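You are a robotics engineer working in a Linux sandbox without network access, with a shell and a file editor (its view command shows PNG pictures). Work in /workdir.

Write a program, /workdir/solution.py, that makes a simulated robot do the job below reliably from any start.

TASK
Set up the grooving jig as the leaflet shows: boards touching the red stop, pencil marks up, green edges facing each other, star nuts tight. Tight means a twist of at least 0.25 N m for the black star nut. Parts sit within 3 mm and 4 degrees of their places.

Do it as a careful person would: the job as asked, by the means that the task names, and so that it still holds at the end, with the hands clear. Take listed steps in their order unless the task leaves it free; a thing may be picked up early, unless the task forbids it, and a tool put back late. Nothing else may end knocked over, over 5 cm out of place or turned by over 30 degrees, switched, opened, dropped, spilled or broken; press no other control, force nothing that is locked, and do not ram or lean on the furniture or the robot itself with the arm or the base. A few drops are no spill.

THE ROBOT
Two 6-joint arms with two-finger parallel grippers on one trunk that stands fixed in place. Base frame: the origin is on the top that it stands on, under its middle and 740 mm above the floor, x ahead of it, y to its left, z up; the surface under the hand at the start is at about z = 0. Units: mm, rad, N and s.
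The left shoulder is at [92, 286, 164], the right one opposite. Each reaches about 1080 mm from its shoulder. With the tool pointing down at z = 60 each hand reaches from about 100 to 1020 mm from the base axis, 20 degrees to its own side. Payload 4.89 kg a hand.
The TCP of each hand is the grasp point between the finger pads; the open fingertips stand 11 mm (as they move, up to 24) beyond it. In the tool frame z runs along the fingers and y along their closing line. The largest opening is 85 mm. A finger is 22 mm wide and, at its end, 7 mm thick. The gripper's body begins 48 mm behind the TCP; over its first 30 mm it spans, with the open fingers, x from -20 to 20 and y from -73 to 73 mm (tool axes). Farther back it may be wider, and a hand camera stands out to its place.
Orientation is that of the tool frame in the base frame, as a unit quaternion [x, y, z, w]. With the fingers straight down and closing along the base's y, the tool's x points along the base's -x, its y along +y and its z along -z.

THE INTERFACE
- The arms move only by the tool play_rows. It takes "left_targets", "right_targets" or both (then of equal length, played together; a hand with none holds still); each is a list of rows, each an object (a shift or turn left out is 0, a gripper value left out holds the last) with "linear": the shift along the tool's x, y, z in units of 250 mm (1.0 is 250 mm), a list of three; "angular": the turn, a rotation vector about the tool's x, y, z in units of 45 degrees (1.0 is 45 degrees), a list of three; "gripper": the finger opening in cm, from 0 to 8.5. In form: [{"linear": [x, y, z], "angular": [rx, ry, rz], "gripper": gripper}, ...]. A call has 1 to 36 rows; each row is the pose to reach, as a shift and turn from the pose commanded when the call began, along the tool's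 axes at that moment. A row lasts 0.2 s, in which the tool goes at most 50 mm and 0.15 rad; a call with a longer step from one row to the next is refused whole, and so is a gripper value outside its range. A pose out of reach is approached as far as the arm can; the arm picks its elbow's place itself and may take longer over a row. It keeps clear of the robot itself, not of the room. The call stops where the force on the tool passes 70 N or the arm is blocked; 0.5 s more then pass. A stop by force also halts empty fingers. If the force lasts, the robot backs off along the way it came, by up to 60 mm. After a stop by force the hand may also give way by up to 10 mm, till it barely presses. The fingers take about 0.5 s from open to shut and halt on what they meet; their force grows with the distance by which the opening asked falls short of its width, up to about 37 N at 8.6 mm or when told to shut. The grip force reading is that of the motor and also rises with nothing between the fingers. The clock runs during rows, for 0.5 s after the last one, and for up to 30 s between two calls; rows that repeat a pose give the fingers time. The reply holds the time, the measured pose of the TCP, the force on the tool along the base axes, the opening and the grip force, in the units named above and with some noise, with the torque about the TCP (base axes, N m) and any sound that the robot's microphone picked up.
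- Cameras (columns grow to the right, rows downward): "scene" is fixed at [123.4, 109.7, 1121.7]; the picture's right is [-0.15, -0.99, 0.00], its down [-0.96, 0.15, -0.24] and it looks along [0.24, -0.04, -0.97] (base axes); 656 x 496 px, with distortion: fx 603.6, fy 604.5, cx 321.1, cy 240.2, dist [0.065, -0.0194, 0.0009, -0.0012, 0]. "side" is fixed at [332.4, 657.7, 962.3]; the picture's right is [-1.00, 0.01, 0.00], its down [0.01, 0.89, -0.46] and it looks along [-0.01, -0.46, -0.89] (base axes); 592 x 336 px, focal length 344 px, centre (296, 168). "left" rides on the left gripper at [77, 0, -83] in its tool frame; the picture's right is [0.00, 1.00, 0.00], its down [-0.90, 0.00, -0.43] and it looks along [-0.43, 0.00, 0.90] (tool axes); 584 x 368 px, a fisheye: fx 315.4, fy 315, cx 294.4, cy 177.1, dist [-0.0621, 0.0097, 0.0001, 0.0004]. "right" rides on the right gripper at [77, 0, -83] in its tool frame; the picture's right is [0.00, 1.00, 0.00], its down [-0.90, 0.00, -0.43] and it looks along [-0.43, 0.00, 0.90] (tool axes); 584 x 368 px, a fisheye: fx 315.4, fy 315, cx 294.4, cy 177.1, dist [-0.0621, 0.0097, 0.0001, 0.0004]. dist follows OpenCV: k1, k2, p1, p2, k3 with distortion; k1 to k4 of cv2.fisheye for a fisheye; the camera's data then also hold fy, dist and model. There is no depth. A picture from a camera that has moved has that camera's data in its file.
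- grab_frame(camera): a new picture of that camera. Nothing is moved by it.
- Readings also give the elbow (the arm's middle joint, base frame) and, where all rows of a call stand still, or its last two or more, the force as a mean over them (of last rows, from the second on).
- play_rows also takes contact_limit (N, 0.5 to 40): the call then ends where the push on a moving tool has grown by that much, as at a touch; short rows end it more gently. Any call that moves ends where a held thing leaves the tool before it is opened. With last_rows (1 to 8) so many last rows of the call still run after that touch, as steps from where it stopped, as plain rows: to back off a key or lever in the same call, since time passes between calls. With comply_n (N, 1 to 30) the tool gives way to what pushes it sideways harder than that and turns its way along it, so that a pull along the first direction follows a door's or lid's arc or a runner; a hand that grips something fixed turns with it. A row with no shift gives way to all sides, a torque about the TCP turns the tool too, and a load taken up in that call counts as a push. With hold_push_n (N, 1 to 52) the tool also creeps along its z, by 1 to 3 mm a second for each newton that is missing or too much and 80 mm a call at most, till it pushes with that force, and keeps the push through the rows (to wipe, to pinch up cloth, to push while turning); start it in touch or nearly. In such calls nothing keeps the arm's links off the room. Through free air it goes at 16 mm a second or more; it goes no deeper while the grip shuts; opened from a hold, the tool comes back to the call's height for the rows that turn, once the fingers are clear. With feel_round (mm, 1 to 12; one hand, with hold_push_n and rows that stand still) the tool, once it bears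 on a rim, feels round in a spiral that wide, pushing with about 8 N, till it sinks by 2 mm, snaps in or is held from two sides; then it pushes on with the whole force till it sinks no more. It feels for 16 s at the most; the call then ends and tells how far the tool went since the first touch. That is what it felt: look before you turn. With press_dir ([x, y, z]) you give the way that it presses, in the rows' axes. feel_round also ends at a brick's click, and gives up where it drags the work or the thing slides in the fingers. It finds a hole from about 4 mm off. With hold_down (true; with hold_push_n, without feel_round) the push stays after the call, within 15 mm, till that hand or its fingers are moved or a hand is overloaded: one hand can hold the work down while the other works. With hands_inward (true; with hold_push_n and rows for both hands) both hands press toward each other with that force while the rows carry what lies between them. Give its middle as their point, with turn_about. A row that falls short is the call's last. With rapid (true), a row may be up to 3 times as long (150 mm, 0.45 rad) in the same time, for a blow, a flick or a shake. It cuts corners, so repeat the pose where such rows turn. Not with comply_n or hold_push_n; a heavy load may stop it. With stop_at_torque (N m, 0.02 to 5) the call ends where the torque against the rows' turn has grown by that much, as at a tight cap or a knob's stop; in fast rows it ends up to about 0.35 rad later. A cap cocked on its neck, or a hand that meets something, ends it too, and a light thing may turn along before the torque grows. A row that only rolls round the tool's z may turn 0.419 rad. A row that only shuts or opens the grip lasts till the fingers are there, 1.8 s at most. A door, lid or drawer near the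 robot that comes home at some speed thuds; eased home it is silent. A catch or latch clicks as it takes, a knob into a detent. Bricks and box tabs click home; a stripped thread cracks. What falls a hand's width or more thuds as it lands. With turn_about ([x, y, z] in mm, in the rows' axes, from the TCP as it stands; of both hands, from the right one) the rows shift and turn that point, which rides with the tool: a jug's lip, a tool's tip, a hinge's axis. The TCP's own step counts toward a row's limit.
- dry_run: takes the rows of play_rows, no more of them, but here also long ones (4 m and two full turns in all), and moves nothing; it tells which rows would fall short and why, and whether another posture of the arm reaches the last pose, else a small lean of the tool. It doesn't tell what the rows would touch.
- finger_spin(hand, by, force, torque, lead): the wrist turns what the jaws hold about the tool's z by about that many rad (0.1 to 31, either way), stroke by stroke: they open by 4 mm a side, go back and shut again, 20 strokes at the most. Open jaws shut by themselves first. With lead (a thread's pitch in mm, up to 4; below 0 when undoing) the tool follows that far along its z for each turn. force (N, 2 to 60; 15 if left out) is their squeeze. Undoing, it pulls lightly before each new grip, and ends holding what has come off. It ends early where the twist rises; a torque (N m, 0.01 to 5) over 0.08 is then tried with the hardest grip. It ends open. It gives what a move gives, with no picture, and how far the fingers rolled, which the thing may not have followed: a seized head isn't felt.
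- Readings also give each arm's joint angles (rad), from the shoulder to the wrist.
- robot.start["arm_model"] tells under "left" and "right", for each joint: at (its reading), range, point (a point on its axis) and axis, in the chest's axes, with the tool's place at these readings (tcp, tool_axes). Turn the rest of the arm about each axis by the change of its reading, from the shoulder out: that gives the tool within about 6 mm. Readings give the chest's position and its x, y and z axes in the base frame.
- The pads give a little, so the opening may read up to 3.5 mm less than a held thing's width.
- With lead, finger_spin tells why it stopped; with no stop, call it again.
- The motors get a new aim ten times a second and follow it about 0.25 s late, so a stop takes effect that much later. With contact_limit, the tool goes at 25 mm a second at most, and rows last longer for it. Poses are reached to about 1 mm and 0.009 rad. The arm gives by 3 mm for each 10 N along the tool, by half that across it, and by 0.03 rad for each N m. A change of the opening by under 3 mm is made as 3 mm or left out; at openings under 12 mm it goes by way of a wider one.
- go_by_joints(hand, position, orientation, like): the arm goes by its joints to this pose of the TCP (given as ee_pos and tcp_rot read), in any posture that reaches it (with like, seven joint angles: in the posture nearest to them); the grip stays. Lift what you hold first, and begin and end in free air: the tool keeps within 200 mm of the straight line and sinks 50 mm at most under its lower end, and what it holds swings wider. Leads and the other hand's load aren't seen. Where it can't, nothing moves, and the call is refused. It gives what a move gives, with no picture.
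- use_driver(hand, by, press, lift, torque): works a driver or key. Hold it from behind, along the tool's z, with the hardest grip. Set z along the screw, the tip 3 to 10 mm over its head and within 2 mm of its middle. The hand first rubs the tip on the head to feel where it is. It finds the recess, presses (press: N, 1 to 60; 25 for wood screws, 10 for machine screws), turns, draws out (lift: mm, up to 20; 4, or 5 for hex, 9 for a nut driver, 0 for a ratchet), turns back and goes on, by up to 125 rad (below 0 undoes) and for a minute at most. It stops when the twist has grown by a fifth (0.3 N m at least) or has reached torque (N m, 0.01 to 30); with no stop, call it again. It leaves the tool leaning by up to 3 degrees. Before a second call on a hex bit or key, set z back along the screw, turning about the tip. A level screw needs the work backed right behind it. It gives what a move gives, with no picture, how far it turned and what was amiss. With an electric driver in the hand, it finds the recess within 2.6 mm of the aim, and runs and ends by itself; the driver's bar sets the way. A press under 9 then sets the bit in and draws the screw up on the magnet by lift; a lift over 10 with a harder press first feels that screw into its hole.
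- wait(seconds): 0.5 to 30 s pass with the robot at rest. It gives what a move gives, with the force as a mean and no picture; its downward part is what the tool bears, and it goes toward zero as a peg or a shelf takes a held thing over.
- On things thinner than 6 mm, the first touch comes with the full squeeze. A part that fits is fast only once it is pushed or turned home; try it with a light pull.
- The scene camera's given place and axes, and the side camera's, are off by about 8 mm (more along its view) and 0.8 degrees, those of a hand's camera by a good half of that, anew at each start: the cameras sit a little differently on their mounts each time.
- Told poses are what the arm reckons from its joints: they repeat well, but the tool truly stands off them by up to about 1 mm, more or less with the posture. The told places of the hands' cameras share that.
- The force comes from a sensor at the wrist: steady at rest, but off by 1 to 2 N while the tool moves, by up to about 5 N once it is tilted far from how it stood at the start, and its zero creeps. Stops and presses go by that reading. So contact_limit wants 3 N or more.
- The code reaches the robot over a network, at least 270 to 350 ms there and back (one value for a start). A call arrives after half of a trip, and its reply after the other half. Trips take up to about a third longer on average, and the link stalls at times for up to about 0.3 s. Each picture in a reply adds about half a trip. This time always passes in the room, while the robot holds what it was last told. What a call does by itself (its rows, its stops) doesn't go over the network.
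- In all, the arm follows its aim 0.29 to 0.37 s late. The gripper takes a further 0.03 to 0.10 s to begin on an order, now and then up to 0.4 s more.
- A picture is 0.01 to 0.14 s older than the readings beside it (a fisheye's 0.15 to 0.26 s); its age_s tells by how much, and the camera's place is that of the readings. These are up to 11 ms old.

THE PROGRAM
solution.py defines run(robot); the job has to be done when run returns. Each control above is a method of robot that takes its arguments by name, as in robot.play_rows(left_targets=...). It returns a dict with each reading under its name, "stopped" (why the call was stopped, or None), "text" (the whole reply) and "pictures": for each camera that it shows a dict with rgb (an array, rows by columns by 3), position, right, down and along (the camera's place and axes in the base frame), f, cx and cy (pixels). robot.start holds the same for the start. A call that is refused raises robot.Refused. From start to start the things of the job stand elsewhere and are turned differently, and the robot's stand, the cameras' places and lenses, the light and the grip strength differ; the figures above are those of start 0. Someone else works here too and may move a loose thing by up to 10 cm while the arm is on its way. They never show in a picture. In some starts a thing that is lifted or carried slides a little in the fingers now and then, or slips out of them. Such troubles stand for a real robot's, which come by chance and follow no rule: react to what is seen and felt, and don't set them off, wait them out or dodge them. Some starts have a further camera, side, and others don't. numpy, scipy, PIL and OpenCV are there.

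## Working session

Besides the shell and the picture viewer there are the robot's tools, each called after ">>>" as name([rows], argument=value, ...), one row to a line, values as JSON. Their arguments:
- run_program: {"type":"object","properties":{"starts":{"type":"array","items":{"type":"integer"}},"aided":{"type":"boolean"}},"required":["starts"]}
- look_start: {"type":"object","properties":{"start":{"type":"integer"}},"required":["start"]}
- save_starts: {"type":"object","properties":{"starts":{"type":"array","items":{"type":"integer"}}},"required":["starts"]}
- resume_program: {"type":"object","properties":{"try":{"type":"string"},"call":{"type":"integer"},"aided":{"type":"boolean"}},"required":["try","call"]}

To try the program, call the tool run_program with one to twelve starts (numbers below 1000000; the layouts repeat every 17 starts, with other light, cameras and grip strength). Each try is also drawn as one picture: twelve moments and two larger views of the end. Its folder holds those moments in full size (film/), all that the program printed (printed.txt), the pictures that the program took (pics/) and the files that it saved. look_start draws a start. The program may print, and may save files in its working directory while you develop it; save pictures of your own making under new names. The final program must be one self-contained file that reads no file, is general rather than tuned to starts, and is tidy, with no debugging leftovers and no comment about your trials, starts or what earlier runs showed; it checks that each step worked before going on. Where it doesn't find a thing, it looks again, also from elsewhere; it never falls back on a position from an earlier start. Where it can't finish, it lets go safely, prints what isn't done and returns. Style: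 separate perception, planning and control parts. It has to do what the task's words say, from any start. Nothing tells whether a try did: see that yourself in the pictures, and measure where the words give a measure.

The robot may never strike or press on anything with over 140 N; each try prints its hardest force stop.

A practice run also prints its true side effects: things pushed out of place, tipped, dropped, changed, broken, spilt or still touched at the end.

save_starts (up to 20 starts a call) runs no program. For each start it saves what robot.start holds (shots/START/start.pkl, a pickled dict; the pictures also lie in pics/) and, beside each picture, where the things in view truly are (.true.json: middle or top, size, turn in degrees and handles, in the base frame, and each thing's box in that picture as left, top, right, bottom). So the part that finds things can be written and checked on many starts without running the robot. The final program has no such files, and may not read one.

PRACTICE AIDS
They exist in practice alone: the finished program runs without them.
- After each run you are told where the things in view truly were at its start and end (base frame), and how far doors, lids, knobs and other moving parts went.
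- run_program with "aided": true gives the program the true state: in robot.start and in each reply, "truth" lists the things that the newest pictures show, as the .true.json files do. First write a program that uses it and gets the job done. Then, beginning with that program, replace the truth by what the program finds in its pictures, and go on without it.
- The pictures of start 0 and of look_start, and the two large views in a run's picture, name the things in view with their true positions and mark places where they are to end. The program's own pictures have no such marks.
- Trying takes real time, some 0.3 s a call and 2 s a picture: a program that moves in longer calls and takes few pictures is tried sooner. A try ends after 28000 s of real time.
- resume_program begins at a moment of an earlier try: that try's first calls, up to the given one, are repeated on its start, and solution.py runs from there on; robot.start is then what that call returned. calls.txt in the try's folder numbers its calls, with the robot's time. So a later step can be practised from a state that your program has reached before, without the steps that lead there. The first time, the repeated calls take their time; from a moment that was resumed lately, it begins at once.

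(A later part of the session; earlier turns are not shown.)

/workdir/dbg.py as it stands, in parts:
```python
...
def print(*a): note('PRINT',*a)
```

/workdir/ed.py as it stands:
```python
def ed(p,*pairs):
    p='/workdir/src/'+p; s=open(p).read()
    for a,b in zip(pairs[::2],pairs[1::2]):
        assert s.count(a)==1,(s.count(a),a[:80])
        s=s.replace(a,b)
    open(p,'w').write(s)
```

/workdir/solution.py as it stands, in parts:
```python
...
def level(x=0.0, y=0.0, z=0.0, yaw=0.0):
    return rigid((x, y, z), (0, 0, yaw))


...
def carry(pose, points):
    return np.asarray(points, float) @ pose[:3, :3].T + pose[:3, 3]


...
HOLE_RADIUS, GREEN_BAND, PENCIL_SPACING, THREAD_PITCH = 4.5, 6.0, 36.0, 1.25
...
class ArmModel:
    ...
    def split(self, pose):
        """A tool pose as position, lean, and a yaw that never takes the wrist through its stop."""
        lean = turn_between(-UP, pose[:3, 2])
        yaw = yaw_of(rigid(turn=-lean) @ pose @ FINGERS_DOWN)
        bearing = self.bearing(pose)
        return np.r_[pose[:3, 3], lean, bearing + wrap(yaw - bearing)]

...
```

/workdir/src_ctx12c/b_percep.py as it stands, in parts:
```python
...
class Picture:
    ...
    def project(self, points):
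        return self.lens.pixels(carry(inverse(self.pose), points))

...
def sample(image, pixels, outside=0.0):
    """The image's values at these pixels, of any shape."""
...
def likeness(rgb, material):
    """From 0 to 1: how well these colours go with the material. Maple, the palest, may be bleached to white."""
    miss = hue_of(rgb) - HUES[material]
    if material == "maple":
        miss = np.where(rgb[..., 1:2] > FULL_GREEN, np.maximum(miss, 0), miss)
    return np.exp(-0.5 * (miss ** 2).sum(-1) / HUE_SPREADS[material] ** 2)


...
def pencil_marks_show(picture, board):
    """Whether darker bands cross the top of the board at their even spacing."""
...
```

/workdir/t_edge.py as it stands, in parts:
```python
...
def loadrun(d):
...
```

>>> run_program(starts=[183,186,187,188,189,198])

```text
start 183: the program ran to its end; ended at 1804 s after 563 calls; force stops 0; side effects: none; picture: runs/044_start183/film.png
truly, at the start (base frame, mm): penciled maple board middle [342.0, 366.0, 8.0], turned 0.0 degrees; walnut fence strip middle [271.0, 601.0, 8.0], turned -17.0 degrees; green-edged guide rail middle [325.0, -220.0, 6.0], turned 90.0 degrees; penciled maple board middle [379.0, 453.0, 8.0], turned -178.0 degrees; walnut fence strip middle [248.0, -151.0, 8.0], turned -9.0 degrees; green-edged guide rail middle [209.0, -311.0, 6.0], turned 93.0 degrees; wide washer middle [509.0, 107.0, 18.0], turned -89.0 degrees; wide washer middle [510.0, 63.0, 18.0], turned -89.0 degrees; wide washer middle [510.0, 19.0, 18.0], turned -89.0 degrees; wide washer middle [511.0, -25.0, 18.0], turned -89.0 degrees; black star nut middle [456.0, 275.0, 13.0], turned -162.0 degrees; black star nut middle [509.0, 155.0, 22.0], turned -89.0 degrees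; black star nut middle [500.0, -214.0, 13.0], turned 84.0 degrees; black star nut middle [411.0, -318.0, 13.0], turned 83.0 degrees; grooving jig leaflet middle [650.0, 15.0, 133.0], turned -90.0 degrees; hardware board middle [510.0, 41.0, 9.0], turned -89.0 degrees
truly, at the end (base frame, mm): penciled maple board middle [304.0, 80.0, 26.0], turned -90.0 degrees; walnut fence strip middle [402.0, 80.0, 26.0], turned -90.0 degrees; green-edged guide rail middle [330.0, 143.0, 40.0], turned 90.0 degrees; penciled maple board middle [356.0, 80.0, 26.0], turned -90.0 degrees; walnut fence strip middle [258.0, 81.0, 26.0], turned -90.0 degrees; green-edged guide rail middle [330.0, 17.0, 40.0], turned -90.0 degrees; wide washer middle [401.0, 17.0, 47.0], turned -98.0 degrees; wide washer middle [259.0, 142.0, 47.0], turned -158.0 degrees; wide washer middle [259.0, 17.0, 47.0], turned -94.0 degrees; black star nut middle [259.0, 143.0, 60.0], turned 119.0 degrees; black star nut middle [401.0, 142.0, 60.0], turned -8.0 degrees; black star nut middle [259.0, 18.0, 60.0], turned -75.0 degrees; black star nut middle [401.0, 18.0, 60.0], turned -96.0 degrees; pointed walnut brace middle [283.0, 927.0, 15.0], turned 0.0 degrees; pointed walnut brace middle [387.0, 927.0, 15.0], turned 0.0 degrees
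board 1: the board is not where it was
guide rail 1: stopped in row 5 (right hand): the held thing left the tool; the commanded pose is now the measured one
The jig is set up.

start 186: the program ran to its end; ended at 1638 s after 497 calls; force stops 0; side effects: none; picture: runs/044_start186/film.png
truly, at the start (base frame, mm): penciled maple board middle [288.0, 234.0, 8.0], turned -4.0 degrees; walnut fence strip middle [327.0, 415.0, 8.0], turned -167.0 degrees; green-edged guide rail middle [262.0, -318.0, 6.0], turned 84.0 degrees; penciled maple board middle [394.0, 323.0, 8.0], turned -1.0 degrees; walnut fence strip middle [268.0, -244.0, 8.0], turned -2.0 degrees; green-edged guide rail middle [502.0, -486.0, 6.0], turned 30.0 degrees; wide washer middle [498.0, 36.0, 18.0], turned -91.0 degrees; wide washer middle [497.0, -8.0, 18.0], turned -91.0 degrees; wide washer middle [496.0, -52.0, 18.0], turned -91.0 degrees; wide washer middle [495.0, -96.0, 18.0], turned -91.0 degrees; black star nut middle [455.0, 123.0, 13.0], turned -60.0 degrees; black star nut middle [502.0, 226.0, 13.0], turned -137.0 degrees; black star nut middle [178.0, -352.0, 13.0], turned 32.0 degrees; black star nut middle [516.0, -205.0, 22.0], turned -66.0 degrees; grooving jig leaflet middle [665.0, -46.0, 133.0], turned -92.0 degrees; hardware board middle [496.0, -30.0, 9.0], turned -91.0 degrees
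truly, at the end (base frame, mm): penciled maple board middle [304.0, -20.0, 26.0], turned -90.0 degrees; walnut fence strip middle [402.0, -20.0, 26.0], turned -90.0 degrees; green-edged guide rail middle [331.0, -83.0, 40.0], turned -90.0 degrees; penciled maple board middle [356.0, -20.0, 26.0], turned -90.0 degrees; walnut fence strip middle [260.0, -20.0, 26.0], turned -90.0 degrees; green-edged guide rail middle [330.0, 42.0, 40.0], turned 90.0 degrees; wide washer middle [258.0, 42.0, 47.0], turned 156.0 degrees; wide washer middle [401.0, -82.0, 47.0], turned -79.0 degrees; black star nut middle [259.0, 42.0, 60.0], turned -124.0 degrees; black star nut middle [401.0, 42.0, 60.0], turned 20.0 degrees; black star nut middle [401.0, -83.0, 60.0], turned 82.0 degrees; black star nut middle [259.0, -83.0, 60.0], turned -156.0 degrees; pointed walnut brace middle [283.0, 827.0, 15.0], turned 0.0 degrees; pointed walnut brace middle [387.0, 827.0, 15.0], turned 0.0 degrees; pointed walnut brace middle [283.0, 860.0, 15.0], turned 0.0 degrees; pointed walnut brace middle [387.0, 860.0, 15.0], turned 0.0 degrees
The jig is set up.

start 187: the program ran to its end; ended at 1816 s after 568 calls; force stops 0; side effects: none; picture: runs/044_start187/film.png
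truly, at the start (base frame, mm): penciled maple board middle [348.0, 324.0, 8.0], turned 0.0 degrees; walnut fence strip middle [348.0, 533.0, 8.0], turned -5.0 degrees; green-edged guide rail middle [292.0, -215.0, 6.0], turned 85.0 degrees; penciled maple board middle [363.0, 416.0, 8.0], turned -2.0 degrees; walnut fence strip middle [297.0, -145.0, 8.0], turned 2.0 degrees; green-edged guide rail middle [268.0, -301.0, 6.0], turned -84.0 degrees; wide washer middle [495.0, 146.0, 18.0], turned -90.0 degrees; wide washer middle [495.0, 102.0, 18.0], turned -90.0 degrees; wide washer middle [495.0, 58.0, 18.0], turned -90.0 degrees; wide washer middle [495.0, 14.0, 18.0], turned -90.0 degrees; black star nut middle [495.0, 258.0, 22.0], turned -90.0 degrees; black star nut middle [544.0, 157.0, 13.0], turned -175.0 degrees; black star nut middle [226.0, -359.0, 13.0], turned 172.0 degrees; black star nut middle [462.0, -241.0, 13.0], turned 145.0 degrees; grooving jig leaflet middle [679.0, 80.0, 133.0], turned -90.0 degrees; hardware board middle [495.0, 80.0, 9.0], turned -90.0 degrees
truly, at the end (base frame, mm): penciled maple board middle [304.0, 80.0, 26.0], turned -90.0 degrees; walnut fence strip middle [401.0, 80.0, 26.0], turned -90.0 degrees; green-edged guide rail middle [330.0, 142.0, 40.0], turned 90.0 degrees; penciled maple board middle [356.0, 80.0, 26.0], turned -90.0 degrees; walnut fence strip middle [258.0, 79.0, 26.0], turned 90.0 degrees; green-edged guide rail middle [330.0, 18.0, 40.0], turned -90.0 degrees; wide washer middle [259.0, 142.0, 47.0], turned -112.0 degrees; wide washer middle [401.0, 142.0, 47.0], turned -110.0 degrees; wide washer middle [401.0, 18.0, 47.0], turned 13.0 degrees; wide washer middle [259.0, 18.0, 47.0],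 turned -9.0 degrees; black star nut middle [259.0, 143.0, 60.0], turned -100.0 degrees; black star nut middle [401.0, 143.0, 60.0], turned 19.0 degrees; black star nut middle [401.0, 17.0, 60.0], turned -13.0 degrees; black star nut middle [259.0, 17.0, 60.0], turned 19.0 degrees; pointed walnut brace middle [283.0, 927.0, 15.0], turned 0.0 degrees; pointed walnut brace middle [387.0, 927.0, 15.0], turned 0.0 degrees
board 2: the board is not where it was
fence strip 1: stopped in row 5 (right hand): the held thing left the tool; the commanded pose is now the measured one
Not done: board 1 with its pencil marks up

start 188: the program ran to its end; ended at 1956 s after 593 calls; force stops 0; side effects: none; picture: runs/044_start188/film.png
truly, at the start (base frame, mm): penciled maple board middle [358.0, 137.0, 8.0], turned -5.0 degrees; walnut fence strip middle [269.0, 339.0, 8.0], turned -3.0 degrees; green-edged guide rail middle [391.0, -412.0, 6.0], turned -85.0 degrees; penciled maple board middle [371.0, 223.0, 8.0], turned 0.0 degrees; walnut fence strip middle [284.0, -341.0, 8.0], turned 0.0 degrees; green-edged guide rail middle [186.0, -538.0, 6.0], turned 101.0 degrees; wide washer middle [504.0, -59.0, 18.0], turned -86.0 degrees; wide washer middle [507.0, -103.0, 18.0], turned -86.0 degrees; wide washer middle [510.0, -147.0, 18.0], turned -86.0 degrees; wide washer middle [513.0, -191.0, 18.0], turned -86.0 degrees; black star nut middle [554.0, 44.0, 19.0], turned 87.0 degrees; black star nut middle [456.0, -99.0, 15.0], turned 34.0 degrees; black star nut middle [525.0, -406.0, 13.0], turned -177.0 degrees; black star nut middle [239.0, -408.0, 13.0], turned 90.0 degrees; grooving jig leaflet middle [672.0, -117.0, 133.0], turned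 -91.0 degrees; hardware board middle [508.0, -125.0, 9.0], turned -86.0 degrees
truly, at the end (base frame, mm): penciled maple board middle [304.0, -120.0, 26.0], turned -90.0 degrees; walnut fence strip middle [401.0, -120.0, 26.0], turned -90.0 degrees; green-edged guide rail middle [330.0, -57.0, 40.0], turned 90.0 degrees; penciled maple board middle [356.0, -120.0, 26.0], turned -90.0 degrees; walnut fence strip middle [259.0, -120.0, 26.0], turned -90.0 degrees; green-edged guide rail middle [330.0, -182.0, 40.0], turned -90.0 degrees; wide washer middle [258.0, -58.0, 47.0], turned 175.0 degrees; wide washer middle [401.0, -57.0, 47.0], turned -68.0 degrees; wide washer middle [259.0, -183.0, 47.0], turned -31.0 degrees; wide washer middle [401.0, -182.0, 47.0], turned -169.0 degrees; black star nut middle [401.0, -183.0, 60.0], turned 176.0 degrees; black star nut middle [401.0, -58.0, 60.0], turned -69.0 degrees; black star nut middle [259.0, -58.0, 60.0], turned 4.0 degrees; black star nut middle [259.0, -183.0, 60.0], turned -165.0 degrees; pointed walnut brace middle [283.0, 727.0, 15.0], turned 0.0 degrees; pointed walnut brace middle [283.0, 760.0, 15.0], turned 0.0 degrees
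fence strip 2: stopped in row 14 (left hand): the held thing left the tool; the commanded pose is now the measured one
fence strip 2: stopped in row 6 (left hand): the held thing left the tool; the commanded pose is now the measured one
The jig is set up.

start 189: the program ran to its end; ended at 2047 s after 644 calls; force stops 0; side effects: none; picture: runs/044_start189/film.png
truly, at the start (base frame, mm): penciled maple board middle [375.0, 235.0, 8.0], turned 0.0 degrees; walnut fence strip middle [292.0, 477.0, 8.0], turned 42.0 degrees; green-edged guide rail middle [366.0, -343.0, 6.0], turned 99.0 degrees; penciled maple board middle [455.0, 321.0, 8.0], turned -7.0 degrees; walnut fence strip middle [330.0, -258.0, 8.0], turned 1.0 degrees; green-edged guide rail middle [327.0, -486.0, 6.0], turned -125.0 degrees; wide washer middle [495.0, 46.0, 18.0], turned -90.0 degrees; wide washer middle [495.0, 2.0, 18.0], turned -90.0 degrees; wide washer middle [495.0, -42.0, 18.0], turned -90.0 degrees; wide washer middle [495.0, -86.0, 18.0], turned -90.0 degrees; black star nut middle [507.0, 172.0, 22.0], turned 169.0 degrees; black star nut middle [495.0, 94.0, 22.0], turned -90.0 degrees; black star nut middle [561.0, -284.0, 13.0], turned 69.0 degrees; black star nut middle [453.0, -192.0, 15.0], turned 169.0 degrees; grooving jig leaflet middle [671.0, 12.0, 133.0], turned -92.0 degrees; hardware board middle [495.0, -20.0, 9.0], turned -90.0 degrees
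truly, at the end (base frame, mm): penciled maple board middle [304.0, -20.0, 26.0], turned -90.0 degrees; walnut fence strip middle [401.0, -21.0, 26.0], turned 90.0 degrees; green-edged guide rail middle [331.0, 42.0, 40.0], turned 90.0 degrees; penciled maple board middle [356.0, -20.0, 26.0], turned -90.0 degrees; walnut fence strip middle [259.0, -20.0, 26.0], turned -90.0 degrees; green-edged guide rail middle [330.0, -83.0, 40.0], turned -90.0 degrees; wide washer middle [401.0, -83.0, 47.0], turned -98.0 degrees; wide washer middle [259.0, 43.0, 47.0], turned -68.0 degrees; wide washer middle [259.0, -82.0, 47.0], turned -111.0 degrees; black star nut middle [259.0, 42.0, 60.0], turned 10.0 degrees; black star nut middle [401.0, -83.0, 60.0], turned 30.0 degrees; black star nut middle [259.0, -83.0, 60.0], turned -1.0 degrees; black star nut middle [401.0, 42.0, 60.0], turned -64.0 degrees; lattice parts board middle [335.0, 905.0, 10.0], turned -90.0 degrees
board 1: stopped in row 5 (right hand): the held thing left the tool; the commanded pose is now the measured one
board 2: stopped in row 7 (left hand): the held thing left the tool; the commanded pose is now the measured one
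fence strip 1: the fence strip is not where it was
fence strip 1: stopped in row 5 (right hand): the held thing left the tool; the commanded pose is now the measured one
guide rail 1: stopped in row 6 (right hand): the held thing left the tool; the commanded pose is now the measured one
The jig is set up.

start 198: the program ran to its end; ended at 1639 s after 517 calls; force stops 0; side effects: none; picture: runs/044_start198/film.png
truly, at the start (base frame, mm): penciled maple board middle [406.0, 347.0, 8.0], turned 0.0 degrees; walnut fence strip middle [198.0, 596.0, 8.0], turned -4.0 degrees; green-edged guide rail middle [353.0, -226.0, 6.0], turned 84.0 degrees; penciled maple board middle [314.0, 433.0, 8.0], turned 6.0 degrees; walnut fence strip middle [296.0, -150.0, 8.0], turned 2.0 degrees; green-edged guide rail middle [313.0, -337.0, 6.0], turned -89.0 degrees; wide washer middle [508.0, 156.0, 18.0], turned -92.0 degrees; wide washer middle [507.0, 112.0, 18.0], turned -92.0 degrees; wide washer middle [505.0, 68.0, 18.0], turned -92.0 degrees; wide washer middle [503.0, 24.0, 18.0], turned -92.0 degrees; black star nut middle [513.0, 268.0, 22.0], turned -92.0 degrees; black star nut middle [510.0, 204.0, 22.0], turned -92.0 degrees; black star nut middle [501.0, -23.0, 22.0], turned -92.0 degrees; black star nut middle [508.0, -167.0, 13.0], turned -10.0 degrees; grooving jig leaflet middle [663.0, -54.0, 133.0], turned -91.0 degrees; hardware board middle [506.0, 90.0, 9.0], turned -92.0 degrees
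truly, at the end (base frame, mm): penciled maple board middle [304.0, 80.0, 26.0], turned -90.0 degrees; walnut fence strip middle [402.0, 79.0, 26.0], turned 90.0 degrees; green-edged guide rail middle [331.0, 142.0, 40.0], turned 90.0 degrees; penciled maple board middle [356.0, 80.0, 26.0], turned -90.0 degrees; walnut fence strip middle [259.0, 80.0, 26.0], turned 90.0 degrees; green-edged guide rail middle [330.0, 17.0, 40.0], turned -90.0 degrees; wide washer middle [401.0, 18.0, 47.0], turned -22.0 degrees; wide washer middle [259.0, 142.0, 47.0], turned -2.0 degrees; wide washer middle [402.0, 142.0, 47.0], turned -22.0 degrees; wide washer middle [258.0, 18.0, 47.0], turned -179.0 degrees; black star nut middle [259.0, 142.0, 60.0], turned 50.0 degrees; black star nut middle [401.0, 143.0, 60.0], turned 78.0 degrees; black star nut middle [259.0, 18.0, 60.0], turned 110.0 degrees; black star nut middle [401.0, 17.0, 60.0], turned -163.0 degrees
The jig is set up.
```

```bash
cd /workdir; md5sum solution.py; ls runs/044_start187/pics | tail -8; tail -20 runs/044_start187/printed.txt; grep -n "pencil_marks_show" -A28 src/b_percep.py | head -80; grep -n "def board_faults" -A30 src/*.py
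```

```text
107d01a244639e836d612f1f66a3e171  solution.py
609_right.json
609_right.png
619_right.json
619_right.png
621_right.json
621_right.png
623_right.json
623_right.png
board 2: the board is not where it was
fence strip 1: stopped in row 5 (right hand): the held thing left the tool; the commanded pose is now the measured one
Not done: board 1 with its pencil marks up
491:def pencil_marks_show(picture, board):
492-    """Whether darker bands cross the top of the board at their even spacing."""
493-    along = np.arange(-4 * PENCIL_SPACING, 4 * PENCIL_SPACING)
494-    pixels = picture.project(carry(board, np.stack(np.meshgrid(along, np.arange(-18, 19, 3), [0]), -1)[:, :, 0]))
495-    colours = sample(picture.rgb, pixels)
496-    wood = (likeness(colours, "maple") > 0.05).mean(0) > 0.9
497-    brightness = np.log(colours.mean((0, 2)) + 1)
498-    dips = (ndimage.median_filter(brightness, 21) - brightness).reshape(8, -1)
499-    folded = (dips * wood.reshape(8, -1)).sum(0) / np.maximum(wood.reshape(8, -1).sum(0), 1)
500-    return ndimage.uniform_filter1d(folded, 5, mode="wrap").max() > 0.02
501-
502-
503-def right_way_round(kind, pictures, pose):
504-    return pose @ level(yaw=np.pi) if kind.mark and mark_contrast(kind, pictures, pose) < 0 else pose
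505-
506-
507-def fit_on_table(kind, pictures, guess):
508-    """Fits a flat part that rests squarely on the table."""
509-    start = level(*guess[:2, 3], kind.thickness, yaw_of(guess))
510-    return fit_flat(kind, pictures, start, (10, 10, 1e-3, 1e-5, 1e-5, 0.06), (10, 5, 2.5, 2.5))
511-
512-
513-def fit_lying(kind, pictures, guess):
514-    """Fits a flat part that lies on the table or, failing that, on top of something."""
515-    def fit_freely(start, reaches):
516-        pose, share = fit_flat(kind, pictures, start, (15, 15, 10, 0.15, 0.1, 0.08), reaches)
517-        return pose, share - 0.05
518-
519-    flat = level(*guess[:2, 3], kind.thickness, yaw_of(guess))
--
559:    return sum(pencil_marks_show(picture, face) for picture in pictures if carry(inverse(face), picture.eye)[2] > 40)
560-
561-
562-def fit_held_flat(kind, picture, guess):
563-    """Fits a flat part between the fingers, where it may have slid or swung."""
564-    def fit(start):
565-        return fit_flat(kind, [picture], start, (6, 1.5, 2.5, 0.01, 0.06, 0.012), (12, 6, 3, 2.5))
566-
567-    best = fit(guess)
568-    if best[1] < 0.7:
569-        pads = picture.tool @ rigid((0, 0, tip_reach(kind.width) - 5))
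570-        for swing, slide in itertools.product(np.radians(np.arange(-35, 36, 7)), (0, -14, 14, -30, 30)):
571-            pose, share = fit(pads @ rigid(turn=(0, swing, 0)) @ inverse(pads) @ guess @ level(x=slide))
572-            best = max(best, (pose, share - 0.05), key=lambda fit: fit[1])
573-    return best
574-
575-
576-def cover_of(picture, parts, margin=3):
577-    """True at the pixels that these parts hide."""
578-    masks = [picture.covered_by(part.pose, [part.kind.block], margin) for part in parts]
579-    return np.any(masks, 0) if masks else np.zeros(picture.raw.shape[:2], bool)
580-
581-
582-def fit_jig(picture, guess, parts):
583-    """The jig's pose in one picture, with these parts in or over it."""
584-    stack = [part.pose[2, 3] - guess[2, 3] for part in parts if part.placed and part.kind.hole_offset]
585-    foot = max(stack, default=0)
586-    hidden = cover_of(picture, parts)
587-    over_studs = cover_of(picture, [part for part in parts if not part.placed or part.kind is NUT])
src/e_job.py:617:    def board_faults(self):
src/e_job.py-618-        """Yields what is amiss with the boards in the finished jig."""
src/e_job.py-619-        picture, unseen = self.worker.inspect(self.scene.slots_of(BOARD))
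src/e_job.py-620-        for slot in self.scene.slots_of(BOARD):
src/e_job.py-621-            if slot.part in unseen or length(self.scene.misfit(slot.part, slot)[0][:2]) > 2.5:
src/e_job.py-622-                yield f"{self.scene.name_of(slot)} at the stop"
src/e_job.py-623-            elif not pencil_marks_show(picture, slot.part.pose):
src/e_job.py-624-                yield f"{self.scene.name_of(slot)} with its pencil marks up"
src/e_job.py-625-
src/e_job.py-626-
src/e_job.py-627-def run(robot):
src/e_job.py-628-    Job(robot).do()
```

View /workdir/runs/044_start187/pics/623_right.png

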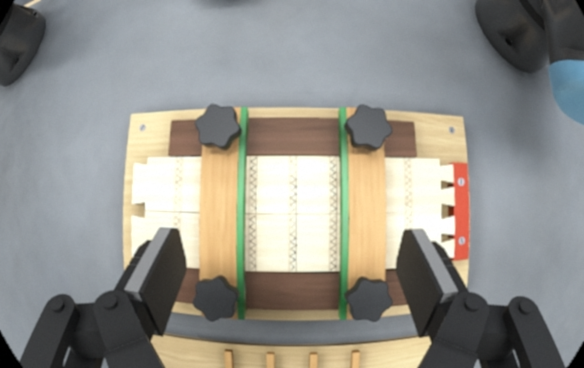

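```bash
cd /workdir; cat t_edge.py | head -40; tail -12 runs/044_start187/calls.txt | cut -c1-200; sed -n 560,630p src/e_job.py; ls runs/044_start187; grep -n "def inspect" -A25 src/*.py
```

```text
import json,glob,os,pickle,time,sys
from dd import *
from solution import *
st=pickle.load(open('shots/0/start.pkl','rb'))
arms={k:ArmModel(st['arm_model'][k],st['chest position']) for k in('left','right')}
def loadrun(d):
    fs=sorted(glob.glob(d+'/pics/*.png'), key=lambda p:int(os.path.basename(p).split('_')[0]))
    calls=[l.split() for l in open(d+'/calls.txt')]
    grabs=[c for c in calls if c[3].startswith('grab')]
    m={int(g[0]):f for g,f in zip(grabs[::-1],fs[::-1])}; lens={}
    def pic(n):
        f=m[n]; j=json.load(open(f[:-3]+'json')); j['rgb']=cv2.imread(f)[:,:,::-1]; side=f[:-4].split('_')[-1]
        if side not in lens: lens[side]=Lens(j)
        p=Picture(j,lens[side],None,85,None); p.tool=p.told@inverse(CM); p.side=side
        p.arm_balls=np.concatenate([arms[side].balls(p.tool[None])[0],arms[OTHER_SIDE[side]].balls(PARKED[OTHER_SIDE[side]][None])[0]])
        return p
    first=[pic(n) for n in sorted(m)[:16]]
    for s in lens: learn_table_tint([p for p in first[:4] if p.side==s])
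    jig=find_jig(first[:4])
    for s in lens: print(s,calibrate([p for p in first[4:] if p.side==s],jig)[1])
    return pic,sorted(m),jig
def f(p): return '(%.1f,%.1f,%.1f y%.1f t%.0f)'%(*p[:3,3],np.degrees(yaw_of(p)),np.degrees(tilt_of(p)))
if __name__=='__main__':
    pic,ns,jig=loadrun('runs/040_start181')
    bench={"centre": (340, jig[1, 3]), "half": (400, BENCH_HALF + 35)}
    for group in ([223,225,227,229,231,233,236,238,240],[229,231,233,236,238,240],[272,274,277,279],[294,296,298,301,303,305],[153,155,157,160,162,164]):
        P=[pic(n) for n in group]; print(group)
        for k in ON_EDGE:
            t0=time.time(); half=(k.length/2,k.width/2)
            for pose in Mosaic(P,k.thickness,**bench).find(slab_patches(k.material,*half),half,np.pi,0.2,3):
                q,s=fit_flat(k,P,pose,(10,10,1e-3,1e-5,1e-5,.06),(10,5,2.5,2.5))
                print('  ',k.name,k.material,f(pose),f(q),'%.2f'%s,'%.1fs'%(time.time()-t0))
    k=list(ON_EDGE)[1]
    for group in ([245,247],[262,264],[284,286],[310,312],[314,316]):
        q,s=fit_flat(k,[pic(n) for n in group],level(296,615,36,-.1),(10,10,1e-3,1e-5,1e-5,.06),(10,5,2.5,2.5)); print(group,f(q),'%.2f'%s)
    for group in ([184,186],):
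        q,s=fit_flat(k,[pic(n) for n in group],level(235,-160,36,0),(10,10,1e-3,1e-5,1e-5,.06),(10,5,2.5,2.5)); print('flat',group,f(q),'%.2f'%s)
557 1696.5 s finger_spin
558 1760.5 s finger_spin
559 1785.3 s finger_spin
560 1797.7 s finger_spin
561 1799.8 s play_rows
562 1801.6 s play_rows
563 1801.9 s grab_frame
564 1804.4 s play_rows
565 1804.8 s grab_frame
566 1809.5 s play_rows
567 1809.9 s grab_frame
568 1815.8 s play_rows
        part.pose = pose
        if not self.scene.fits(part, slot):
            self.scene.vacate(part)
            raise Setback("it does not sit on its stud")
        return (pose - self.scene.jig @ slot.pose)[2, 3]

    def fit_nut(self, slot):
        if not any(other.part for other in self.scene.slots_of(NUT)):
            self.square_boards()
        fetched = self.fetch(slot, slot.pose)
        if fetched:
            hand, place = fetched
            goal = self.worker.line_up(hand, place, 11, 0.45)
            if not hand.feel(shifted(goal, 2 * UP), step=2) or not hand.holds:
                raise Setback("the nut did not meet the stud")
            self.scene.occupy(slot, hand.grip.part)
            slot.part.pose, hand.grip = self.scene.jig @ place, None
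        else:
            hand = self.fingers_round(slot)
        tight = self.screw_down(hand)
        hand.rise(50, 58)
        if self.see_on_stud(slot) > 3.5:
            self.unscrew(slot)
            raise Setback("the nut did not run down the thread")
        if not tight:
            raise Setback("the nut is not tight")

    def fingers_round(self, slot):
        """Brings the open fingers round the nut that sits on this stud."""
        top = slot.pose[2, 3] + max(self.see_on_stud(slot), 0)
        tips = level(*slot.pose[:2, 3], top - 13 - tip_reach(NUT.width) + tip_reach(58))
        hand, pose = self.worker.fingers_to(tips, 58, False)
        hand.move(shifted(pose, 20 * UP))
        if hand.feel(pose):
            raise Setback("the fingers met something")
        return hand

    @staticmethod
    def screw_down(hand):
        """Spins the nut till a fresh grip finds it tight."""
        turned = 0.0
        for _ in range(7):
            rolled, tight = hand.spin(31, TIGHTENING_TORQUE)
            turned += rolled
            if tight and rolled < 1 or turned > 55:
                return tight
        return False

    def unscrew(self, slot):
        hand, part = self.fingers_round(slot), slot.part
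        for _ in range(3):
            if abs(hand.gap - NUT.width) > 5:
                hand.spin(-31, 2 * TIGHTENING_TORQUE)
        if abs(hand.gap - NUT.width) < 5:
            self.scene.vacate(part)
            hand.grip = Grip(hand.side, part, next(straight_holds(NUT)), 58)

    def board_faults(self):
        """Yields what is amiss with the boards in the finished jig."""
        picture, unseen = self.worker.inspect(self.scene.slots_of(BOARD))
        for slot in self.scene.slots_of(BOARD):
            if slot.part in unseen or length(self.scene.misfit(slot.part, slot)[0][:2]) > 2.5:
                yield f"{self.scene.name_of(slot)} at the stop"
            elif not pencil_marks_show(picture, slot.part.pose):
                yield f"{self.scene.name_of(slot)} with its pencil marks up"


def run(robot):
    Job(robot).do()
calls.txt
film
film.png
pics
printed.txt
solution.py
src/e_job.py:158:    def inspect(self, slots):
src/e_job.py-159-        """Measures the flat parts in these slots from above; returns the picture and those parts that don't show."""
src/e_job.py-160-        jig, middle = self.scene.jig, self.scene.jig[:3, 3] * (1, 1, 0)
src/e_job.py-161-        yaw = wrap(yaw_of(jig) + np.pi / 2, np.pi)
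src/e_job.py-162-        poses = [tool_pose(middle + 20 * heading(way) + 205 * UP, way, -CAMERA_LEAN - 0.12)
src/e_job.py-163-                 for way in (yaw, yaw + np.pi)]
src/e_job.py-164-        options = (self.views(side, [pose]) for pose in poses for side in self.planner.sides_for(middle))
src/e_job.py-165-        pictures = next(filter(None, options), None) or self.look_at(middle, 200, 1)
src/e_job.py-166-        if not pictures:
src/e_job.py-167-            raise Setback("there is no view of the jig")
src/e_job.py-168-        seen, unseen = self.jig_in(pictures[0]) @ inverse(jig), []
src/e_job.py-169-        for slot in slots:
src/e_job.py-170-            guess = self.scene.expected(slot)
src/e_job.py-171-            above = [other for other in self.scene.parts if other.pose[2, 3] > guess[2, 3] + 7]
src/e_job.py-172-            pose = measure_placed(slot.kind, pictures[0], seen @ guess, above)
src/e_job.py-173-            if pose is None:
src/e_job.py-174-                unseen.append(slot.part)
src/e_job.py-175-            else:
src/e_job.py-176-                slot.part.pose = inverse(seen) @ pose
src/e_job.py-177-        return pictures[0], unseen
src/e_job.py-178-
src/e_job.py-179-
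src/e_job.py-180-# ---------------------------------------------------------------------------- taking, putting and pushing
src/e_job.py-181-
src/e_job.py-182-class Worker(Scout):
src/e_job.py-183-    """The robot's manual skills."""
```

```bash
cd /workdir; cat > t_pen.py <<'EOF'
from t_edge import *
import solution as S
from multiprocessing import Pool
def score(picture, board, gate=True):
    along = np.arange(-4 * PENCIL_SPACING, 4 * PENCIL_SPACING)
    pixels = picture.project(carry(board, np.stack(np.meshgrid(along, np.arange(-18, 19, 3), [0]), -1)[:, :, 0]))
    colours = sample(picture.rgb, pixels)
    wood = (likeness(colours, "maple") > 0.05).mean(0) > 0.9
    brightness = np.log(colours.mean((0, 2)) + 1)
    dips = (ndimage.median_filter(brightness, 21) - brightness).reshape(8, -1)
    folded = (dips * wood.reshape(8, -1)).sum(0) / np.maximum(wood.reshape(8, -1).sum(0), 1)
    return ndimage.uniform_filter1d(folded, 5, mode="wrap").max(), wood.mean(), colours.reshape(-1,3)[np.tile(wood,13)].mean(0).round(2), (sample(picture.raw,pixels).max(-1)>250).mean()
def one(d):
    pic,ns,jig=loadrun(d); p=pic(ns[-1]); out=[]
    for y in (-26,26):
        b=jig@level(0,y,0); b[2,3]=26
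        out.append(score(p,b))
    return d,out
if __name__=='__main__':
    for d,o in Pool(4).map(one,['runs/044_start187','runs/044_start183','runs/044_start186','runs/044_start188']): print(d,o)
EOF
timeout 100 python3 t_pen.py 2>&1 | tail -20; python3 - <<'EOF'
import cv2,glob,os,numpy as np
ims=[]
for s in (187,183,186,188,189,198):
    f=sorted(glob.glob(f'/workdir/runs/044_start{s}/pics/*.png'),key=lambda p:int(os.path.basename(p).split('_')[0]))[-1]
    im=cv2.resize(cv2.imread(f)[70:350,90:510],None,fx=1.5,fy=1.5,interpolation=cv2.INTER_CUBIC); cv2.putText(im,str(s),(5,22),0,.8,(0,0,255),2); ims.append(im)
cv2.imwrite('/workdir/v/end044.png',np.vstack([np.hstack(ims[:3]),np.hstack(ims[3:])]))
EOF
grep -n "def likeness" -A16 src/b_percep.py; sed -n 553,560p src/b_percep.py
```

```text
right 0.8882415254237288
left 0.8512690355329949
right 0.8732320586694604
left 0.8681771369721936
right 0.8612311015118791
left 0.8904188181296615
right 0.8990731204943357
left 0.8726273726273727
runs/044_start187 [(np.float64(0.04268243789672852), np.float64(0.5173611111111112), array([226.59, 210.85, 183.71], dtype=float32), np.float64(0.36912393162393164)), (np.float64(0.014629936218261719), np.float64(0.6875), array([263.45, 249.2 , 226.78], dtype=float32), np.float64(0.7203525641025641))]
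runs/044_start183 [(np.float64(0.0346498171488444), np.float64(0.4930555555555556), array([204.32, 184.83, 153.54], dtype=float32), np.float64(0.03445512820512821)), (np.float64(0.03231097857157389), np.float64(0.6840277777777778), array([246.59, 223.32, 186.19], dtype=float32), np.float64(0.2075320512820513))]
runs/044_start186 [(np.float64(0.061292819976806634), np.float64(0.4826388888888889), array([218.31, 196.2 , 162.45], dtype=float32), np.float64(0.021100427350427352)), (np.float64(0.03317254384358724), np.float64(0.6875), array([252.43, 227.48, 189.16], dtype=float32), np.float64(0.15331196581196582))]
runs/044_start188 [(np.float64(0.03465048472086588), np.float64(0.5381944444444444), array([211.08, 194.92, 164.08], dtype=float32), np.float64(0.0)), (np.float64(0.026351086298624676), np.float64(0.6909722222222222), array([238.09, 222.64, 190.4 ], dtype=float32), np.float64(0.002670940170940171))]
128:def likeness(rgb, material):
129-    """From 0 to 1: how well these colours go with the material. Maple, the palest, may be bleached to white."""
130-    miss = hue_of(rgb) - HUES[material]
131-    if material == "maple":
132-        miss = np.where(rgb[..., 1:2] > FULL_GREEN, np.maximum(miss, 0), miss)
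133-    return np.exp(-0.5 * (miss ** 2).sum(-1) / HUE_SPREADS[material] ** 2)
134-
135-
136-def learn_table_tint(pictures):
137-    """Finds the colour of the table, the commonest near-grey one, for the lens of these pictures."""
138-    grid = np.mgrid[100:560:6, -600:600:6, 0:1].reshape(3, -1).T
139-    hues = np.concatenate([hue_of(sample(cv2.blur(picture.raw, (5, 5)), picture.project(grid[picture.sees(grid)])))
140-                           for picture in pictures])
141-    counts, reds, blues = np.histogram2d(*hues.T, bins=40, range=((-20, 20), (-20, 20)))
142-    red, blue = np.unravel_index(ndimage.gaussian_filter(counts, 1.5).argmax(), counts.shape)
143-    red, blue = np.median(hues[length(hues - (reds[red], blues[blue])) < 5], 0)
144-    pictures[0].lens.table_tint = np.exp(np.array([red, 0, -blue]) / 100).astype(np.float32)
    return [pose for pose, share in (fit_on_table(shape, pictures, guess) for guess in guesses) if share > 0.6]


def marks_on_side(pictures, board):
    """How many of the pictures show pencil marks on the -y side of a board that stands on its edge."""
    face = board @ rigid((0, -BOARD.thickness / 2, -BOARD.width / 2), (np.pi / 2, 0, 0))
    return sum(pencil_marks_show(picture, face) for picture in pictures if carry(inverse(face), picture.eye)[2] > 40)
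```

View /workdir/v/end044.png

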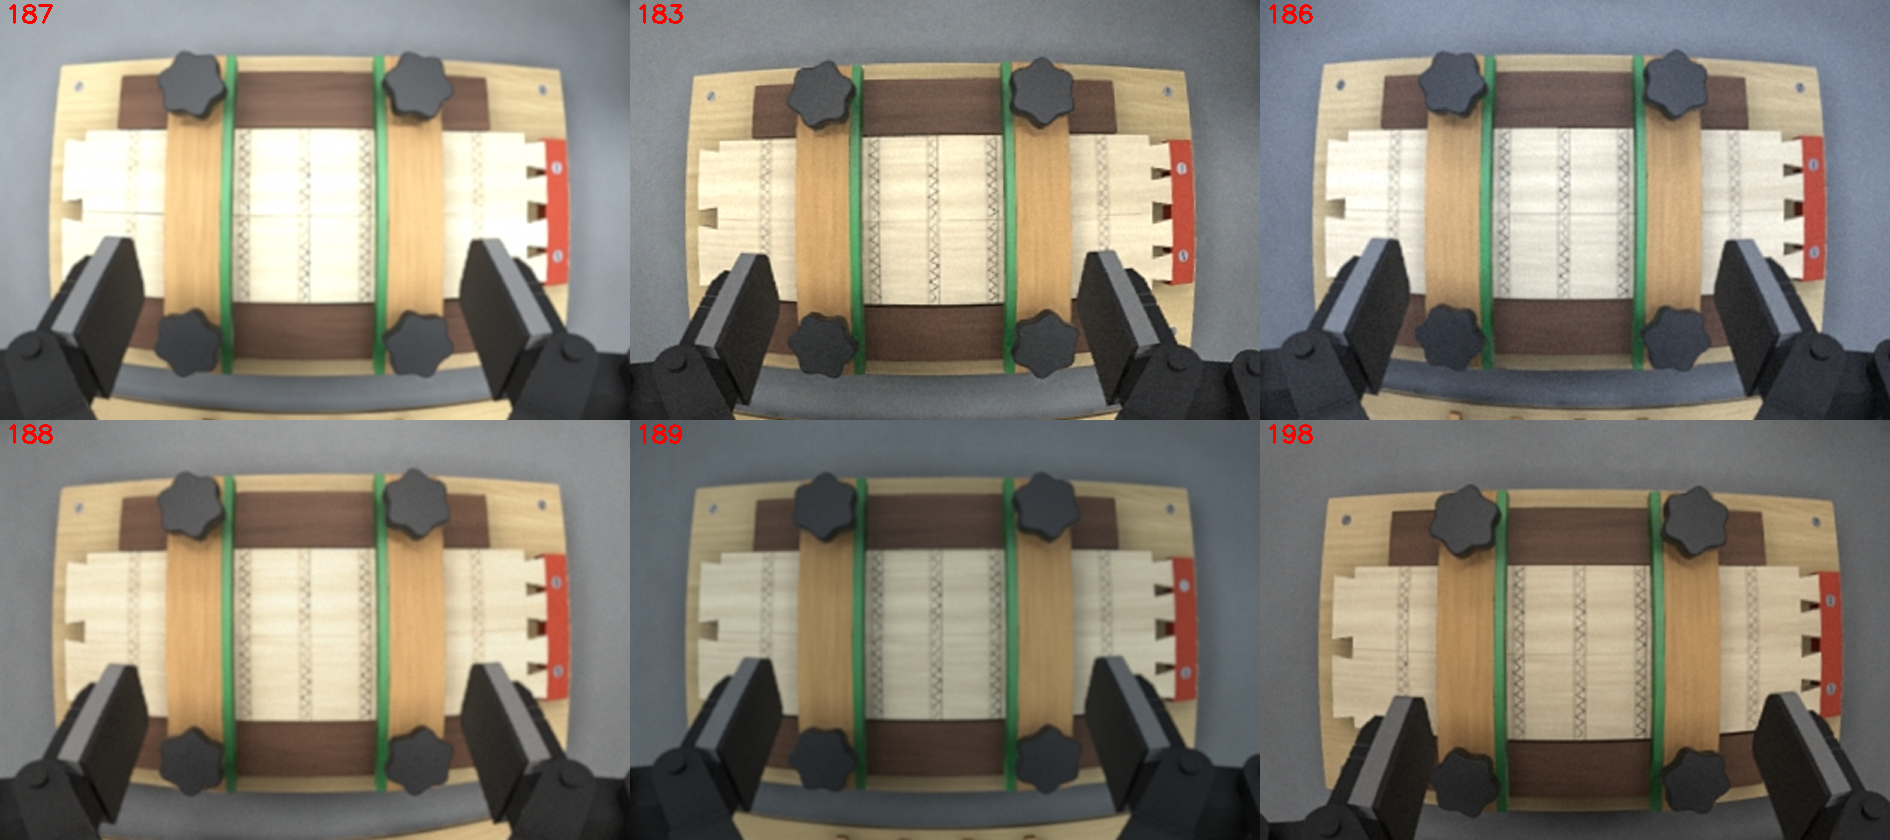

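```bash
cd /workdir; cat > t_pen.py <<'EOF'
from t_edge import *
from multiprocessing import Pool
def score(picture, board, ch, period=PENCIL_SPACING):
    along = np.arange(-4 * period, 4 * period)
    pixels = picture.project(carry(board, np.stack(np.meshgrid(along, np.arange(-18, 19, 3), [0]), -1)[:, :, 0]))
    colours = sample(picture.rgb, pixels)
    wood = (likeness(colours, "maple") > 0.05).mean(0) > 0.9
    brightness = np.log((colours.mean((0, 2)) if ch is None else colours[...,ch].mean(0)) + 1)
    dips = (ndimage.median_filter(brightness, 21) - brightness).reshape(8, -1)
    folded = (dips * wood.reshape(8, -1)).sum(0) / np.maximum(wood.reshape(8, -1).sum(0), 1)
    s=ndimage.uniform_filter1d(folded, 5, mode="wrap")
    s2=np.roll(s,-s.argmax())[9:-8]
    return '%.3f/%.3f'%(s.max(), s2.max())
def one(d):
    try:
        pic,ns,jig=loadrun(d); p=pic(ns[-1]); out=[]
        for ch in (None,2):
          for y in (-26,26):
            b=jig@level(0,y,0); b[2,3]=26
            out.append(score(p,b,ch))
        return d,out
    except Exception as e: return d,repr(e)
if __name__=='__main__':
    ds=sorted(glob.glob('runs/044_start*')+glob.glob('runs/040_start*')+glob.glob('runs/039_start*'))
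    for d,o in Pool(os.cpu_count()).map(one,ds): print(d,o)
EOF
timeout 60 python3 t_pen.py 2>&1 | grep runs
```

```text
runs/039_start173 ['0.051/-0.007', '0.031/0.001', '0.056/-0.013', '0.030/-0.000']
runs/039_start174 ['0.041/-0.001', '0.033/-0.000', '0.043/-0.001', '0.031/-0.000']
runs/039_start175 ['0.054/0.025', '0.030/-0.000', '0.055/0.033', '0.030/0.000']
runs/039_start176 ['0.030/0.007', '0.030/-0.000', '0.034/0.018', '0.029/-0.000']
runs/039_start177 ['0.015/0.003', '0.026/0.000', '0.021/0.005', '0.029/-0.000']
runs/039_start178 ['0.059/-0.003', '0.033/0.001', '0.061/-0.008', '0.032/-0.000']
runs/039_start179 ['0.040/0.005', '0.028/0.001', '0.042/0.007', '0.027/-0.000']
runs/040_start180 ['0.016/0.003', '0.026/0.002', '0.013/0.002', '0.024/-0.000']
runs/040_start181 ['0.000/0.000', '0.000/0.000', '0.000/0.000', '0.000/0.000']
runs/040_start182 ['0.050/0.008', '0.036/-0.000', '0.048/0.007', '0.034/0.000']
runs/040_start184 ['0.038/0.016', '0.027/-0.000', '0.041/0.010', '0.027/-0.001']
runs/040_start185 ['0.059/-0.005', '0.030/0.000', '0.070/-0.010', '0.029/-0.000']
runs/040_start195 ['0.078/-0.002', '0.033/-0.000', '0.082/0.001', '0.032/-0.000']
runs/040_start196 ['0.080/-0.004', '0.034/0.006', '0.092/-0.012', '0.033/0.007']
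runs/044_start183 ['0.035/0.031', '0.032/-0.000', '0.043/0.018', '0.031/-0.000']
runs/044_start186 ['0.061/-0.004', '0.033/-0.000', '0.067/-0.004', '0.032/-0.000']
runs/044_start187 ['0.043/0.020', '0.015/-0.000', '0.048/0.023', '0.025/-0.000']
runs/044_start188 ['0.035/0.002', '0.026/-0.000', '0.044/0.000', '0.030/-0.000']
runs/044_start189 ['0.058/-0.000', '0.027/-0.000', '0.067/-0.001', '0.025/-0.000']
runs/044_start198 ['0.034/0.012', '0.032/0.000', '0.032/0.013', '0.032/0.000']
```

```bash
cd /workdir; cp solution.py solution_run044.py; python3 - <<'EOF'
from ed import ed
ed('b_percep.py','''    """Whether darker bands cross the top of the board at their even spacing."""''','''    """Whether darker bands cross the top of the board at their even spacing; judged in blue, which bleaches last."""''')
ed('b_percep.py','''    brightness = np.log(colours.mean((0, 2)) + 1)
    dips = (ndimage.median_filter(brightness, 21)''','''    brightness = np.log(colours[..., 2].mean(0) + 1)
    dips = (ndimage.median_filter(brightness, 21)''')
ed('b_percep.py','''mode="wrap").max() > 0.02
''','''mode="wrap").max() > 0.015
''')
EOF
./build.sh; diff solution_run044.py solution.py; awk 'length>120' solution.py | wc -l; grep -n "pencil_marks_show" solution.py; python3 - <<'EOF'
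from t_edge import *
pic,ns,jig=loadrun('runs/044_start187'); p=pic(ns[-1])
for y in (-26,26):
    b=jig@level(0,y,0); b[2,3]=26; print(pencil_marks_show(p,b))
EOF
md5sum solution.py
```

```text
683c683
<     """Whether darker bands cross the top of the board at their even spacing."""
---
>     """Whether darker bands cross the top of the board at their even spacing; judged in blue, which bleaches last."""
688c688
<     brightness = np.log(colours.mean((0, 2)) + 1)
---
>     brightness = np.log(colours[..., 2].mean(0) + 1)
691c691
<     return ndimage.uniform_filter1d(folded, 5, mode="wrap").max() > 0.02
---
>     return ndimage.uniform_filter1d(folded, 5, mode="wrap").max() > 0.015
0
682:def pencil_marks_show(picture, board):
750:    return sum(pencil_marks_show(picture, face) for picture in pictures if carry(inverse(face), picture.eye)[2] > 40)
2533:            elif not pencil_marks_show(picture, slot.part.pose):
right 0.8882415254237288
left 0.8512690355329949
True
True
b2bacb8df4606b4cefabe11637b9d01e  solution.py
```

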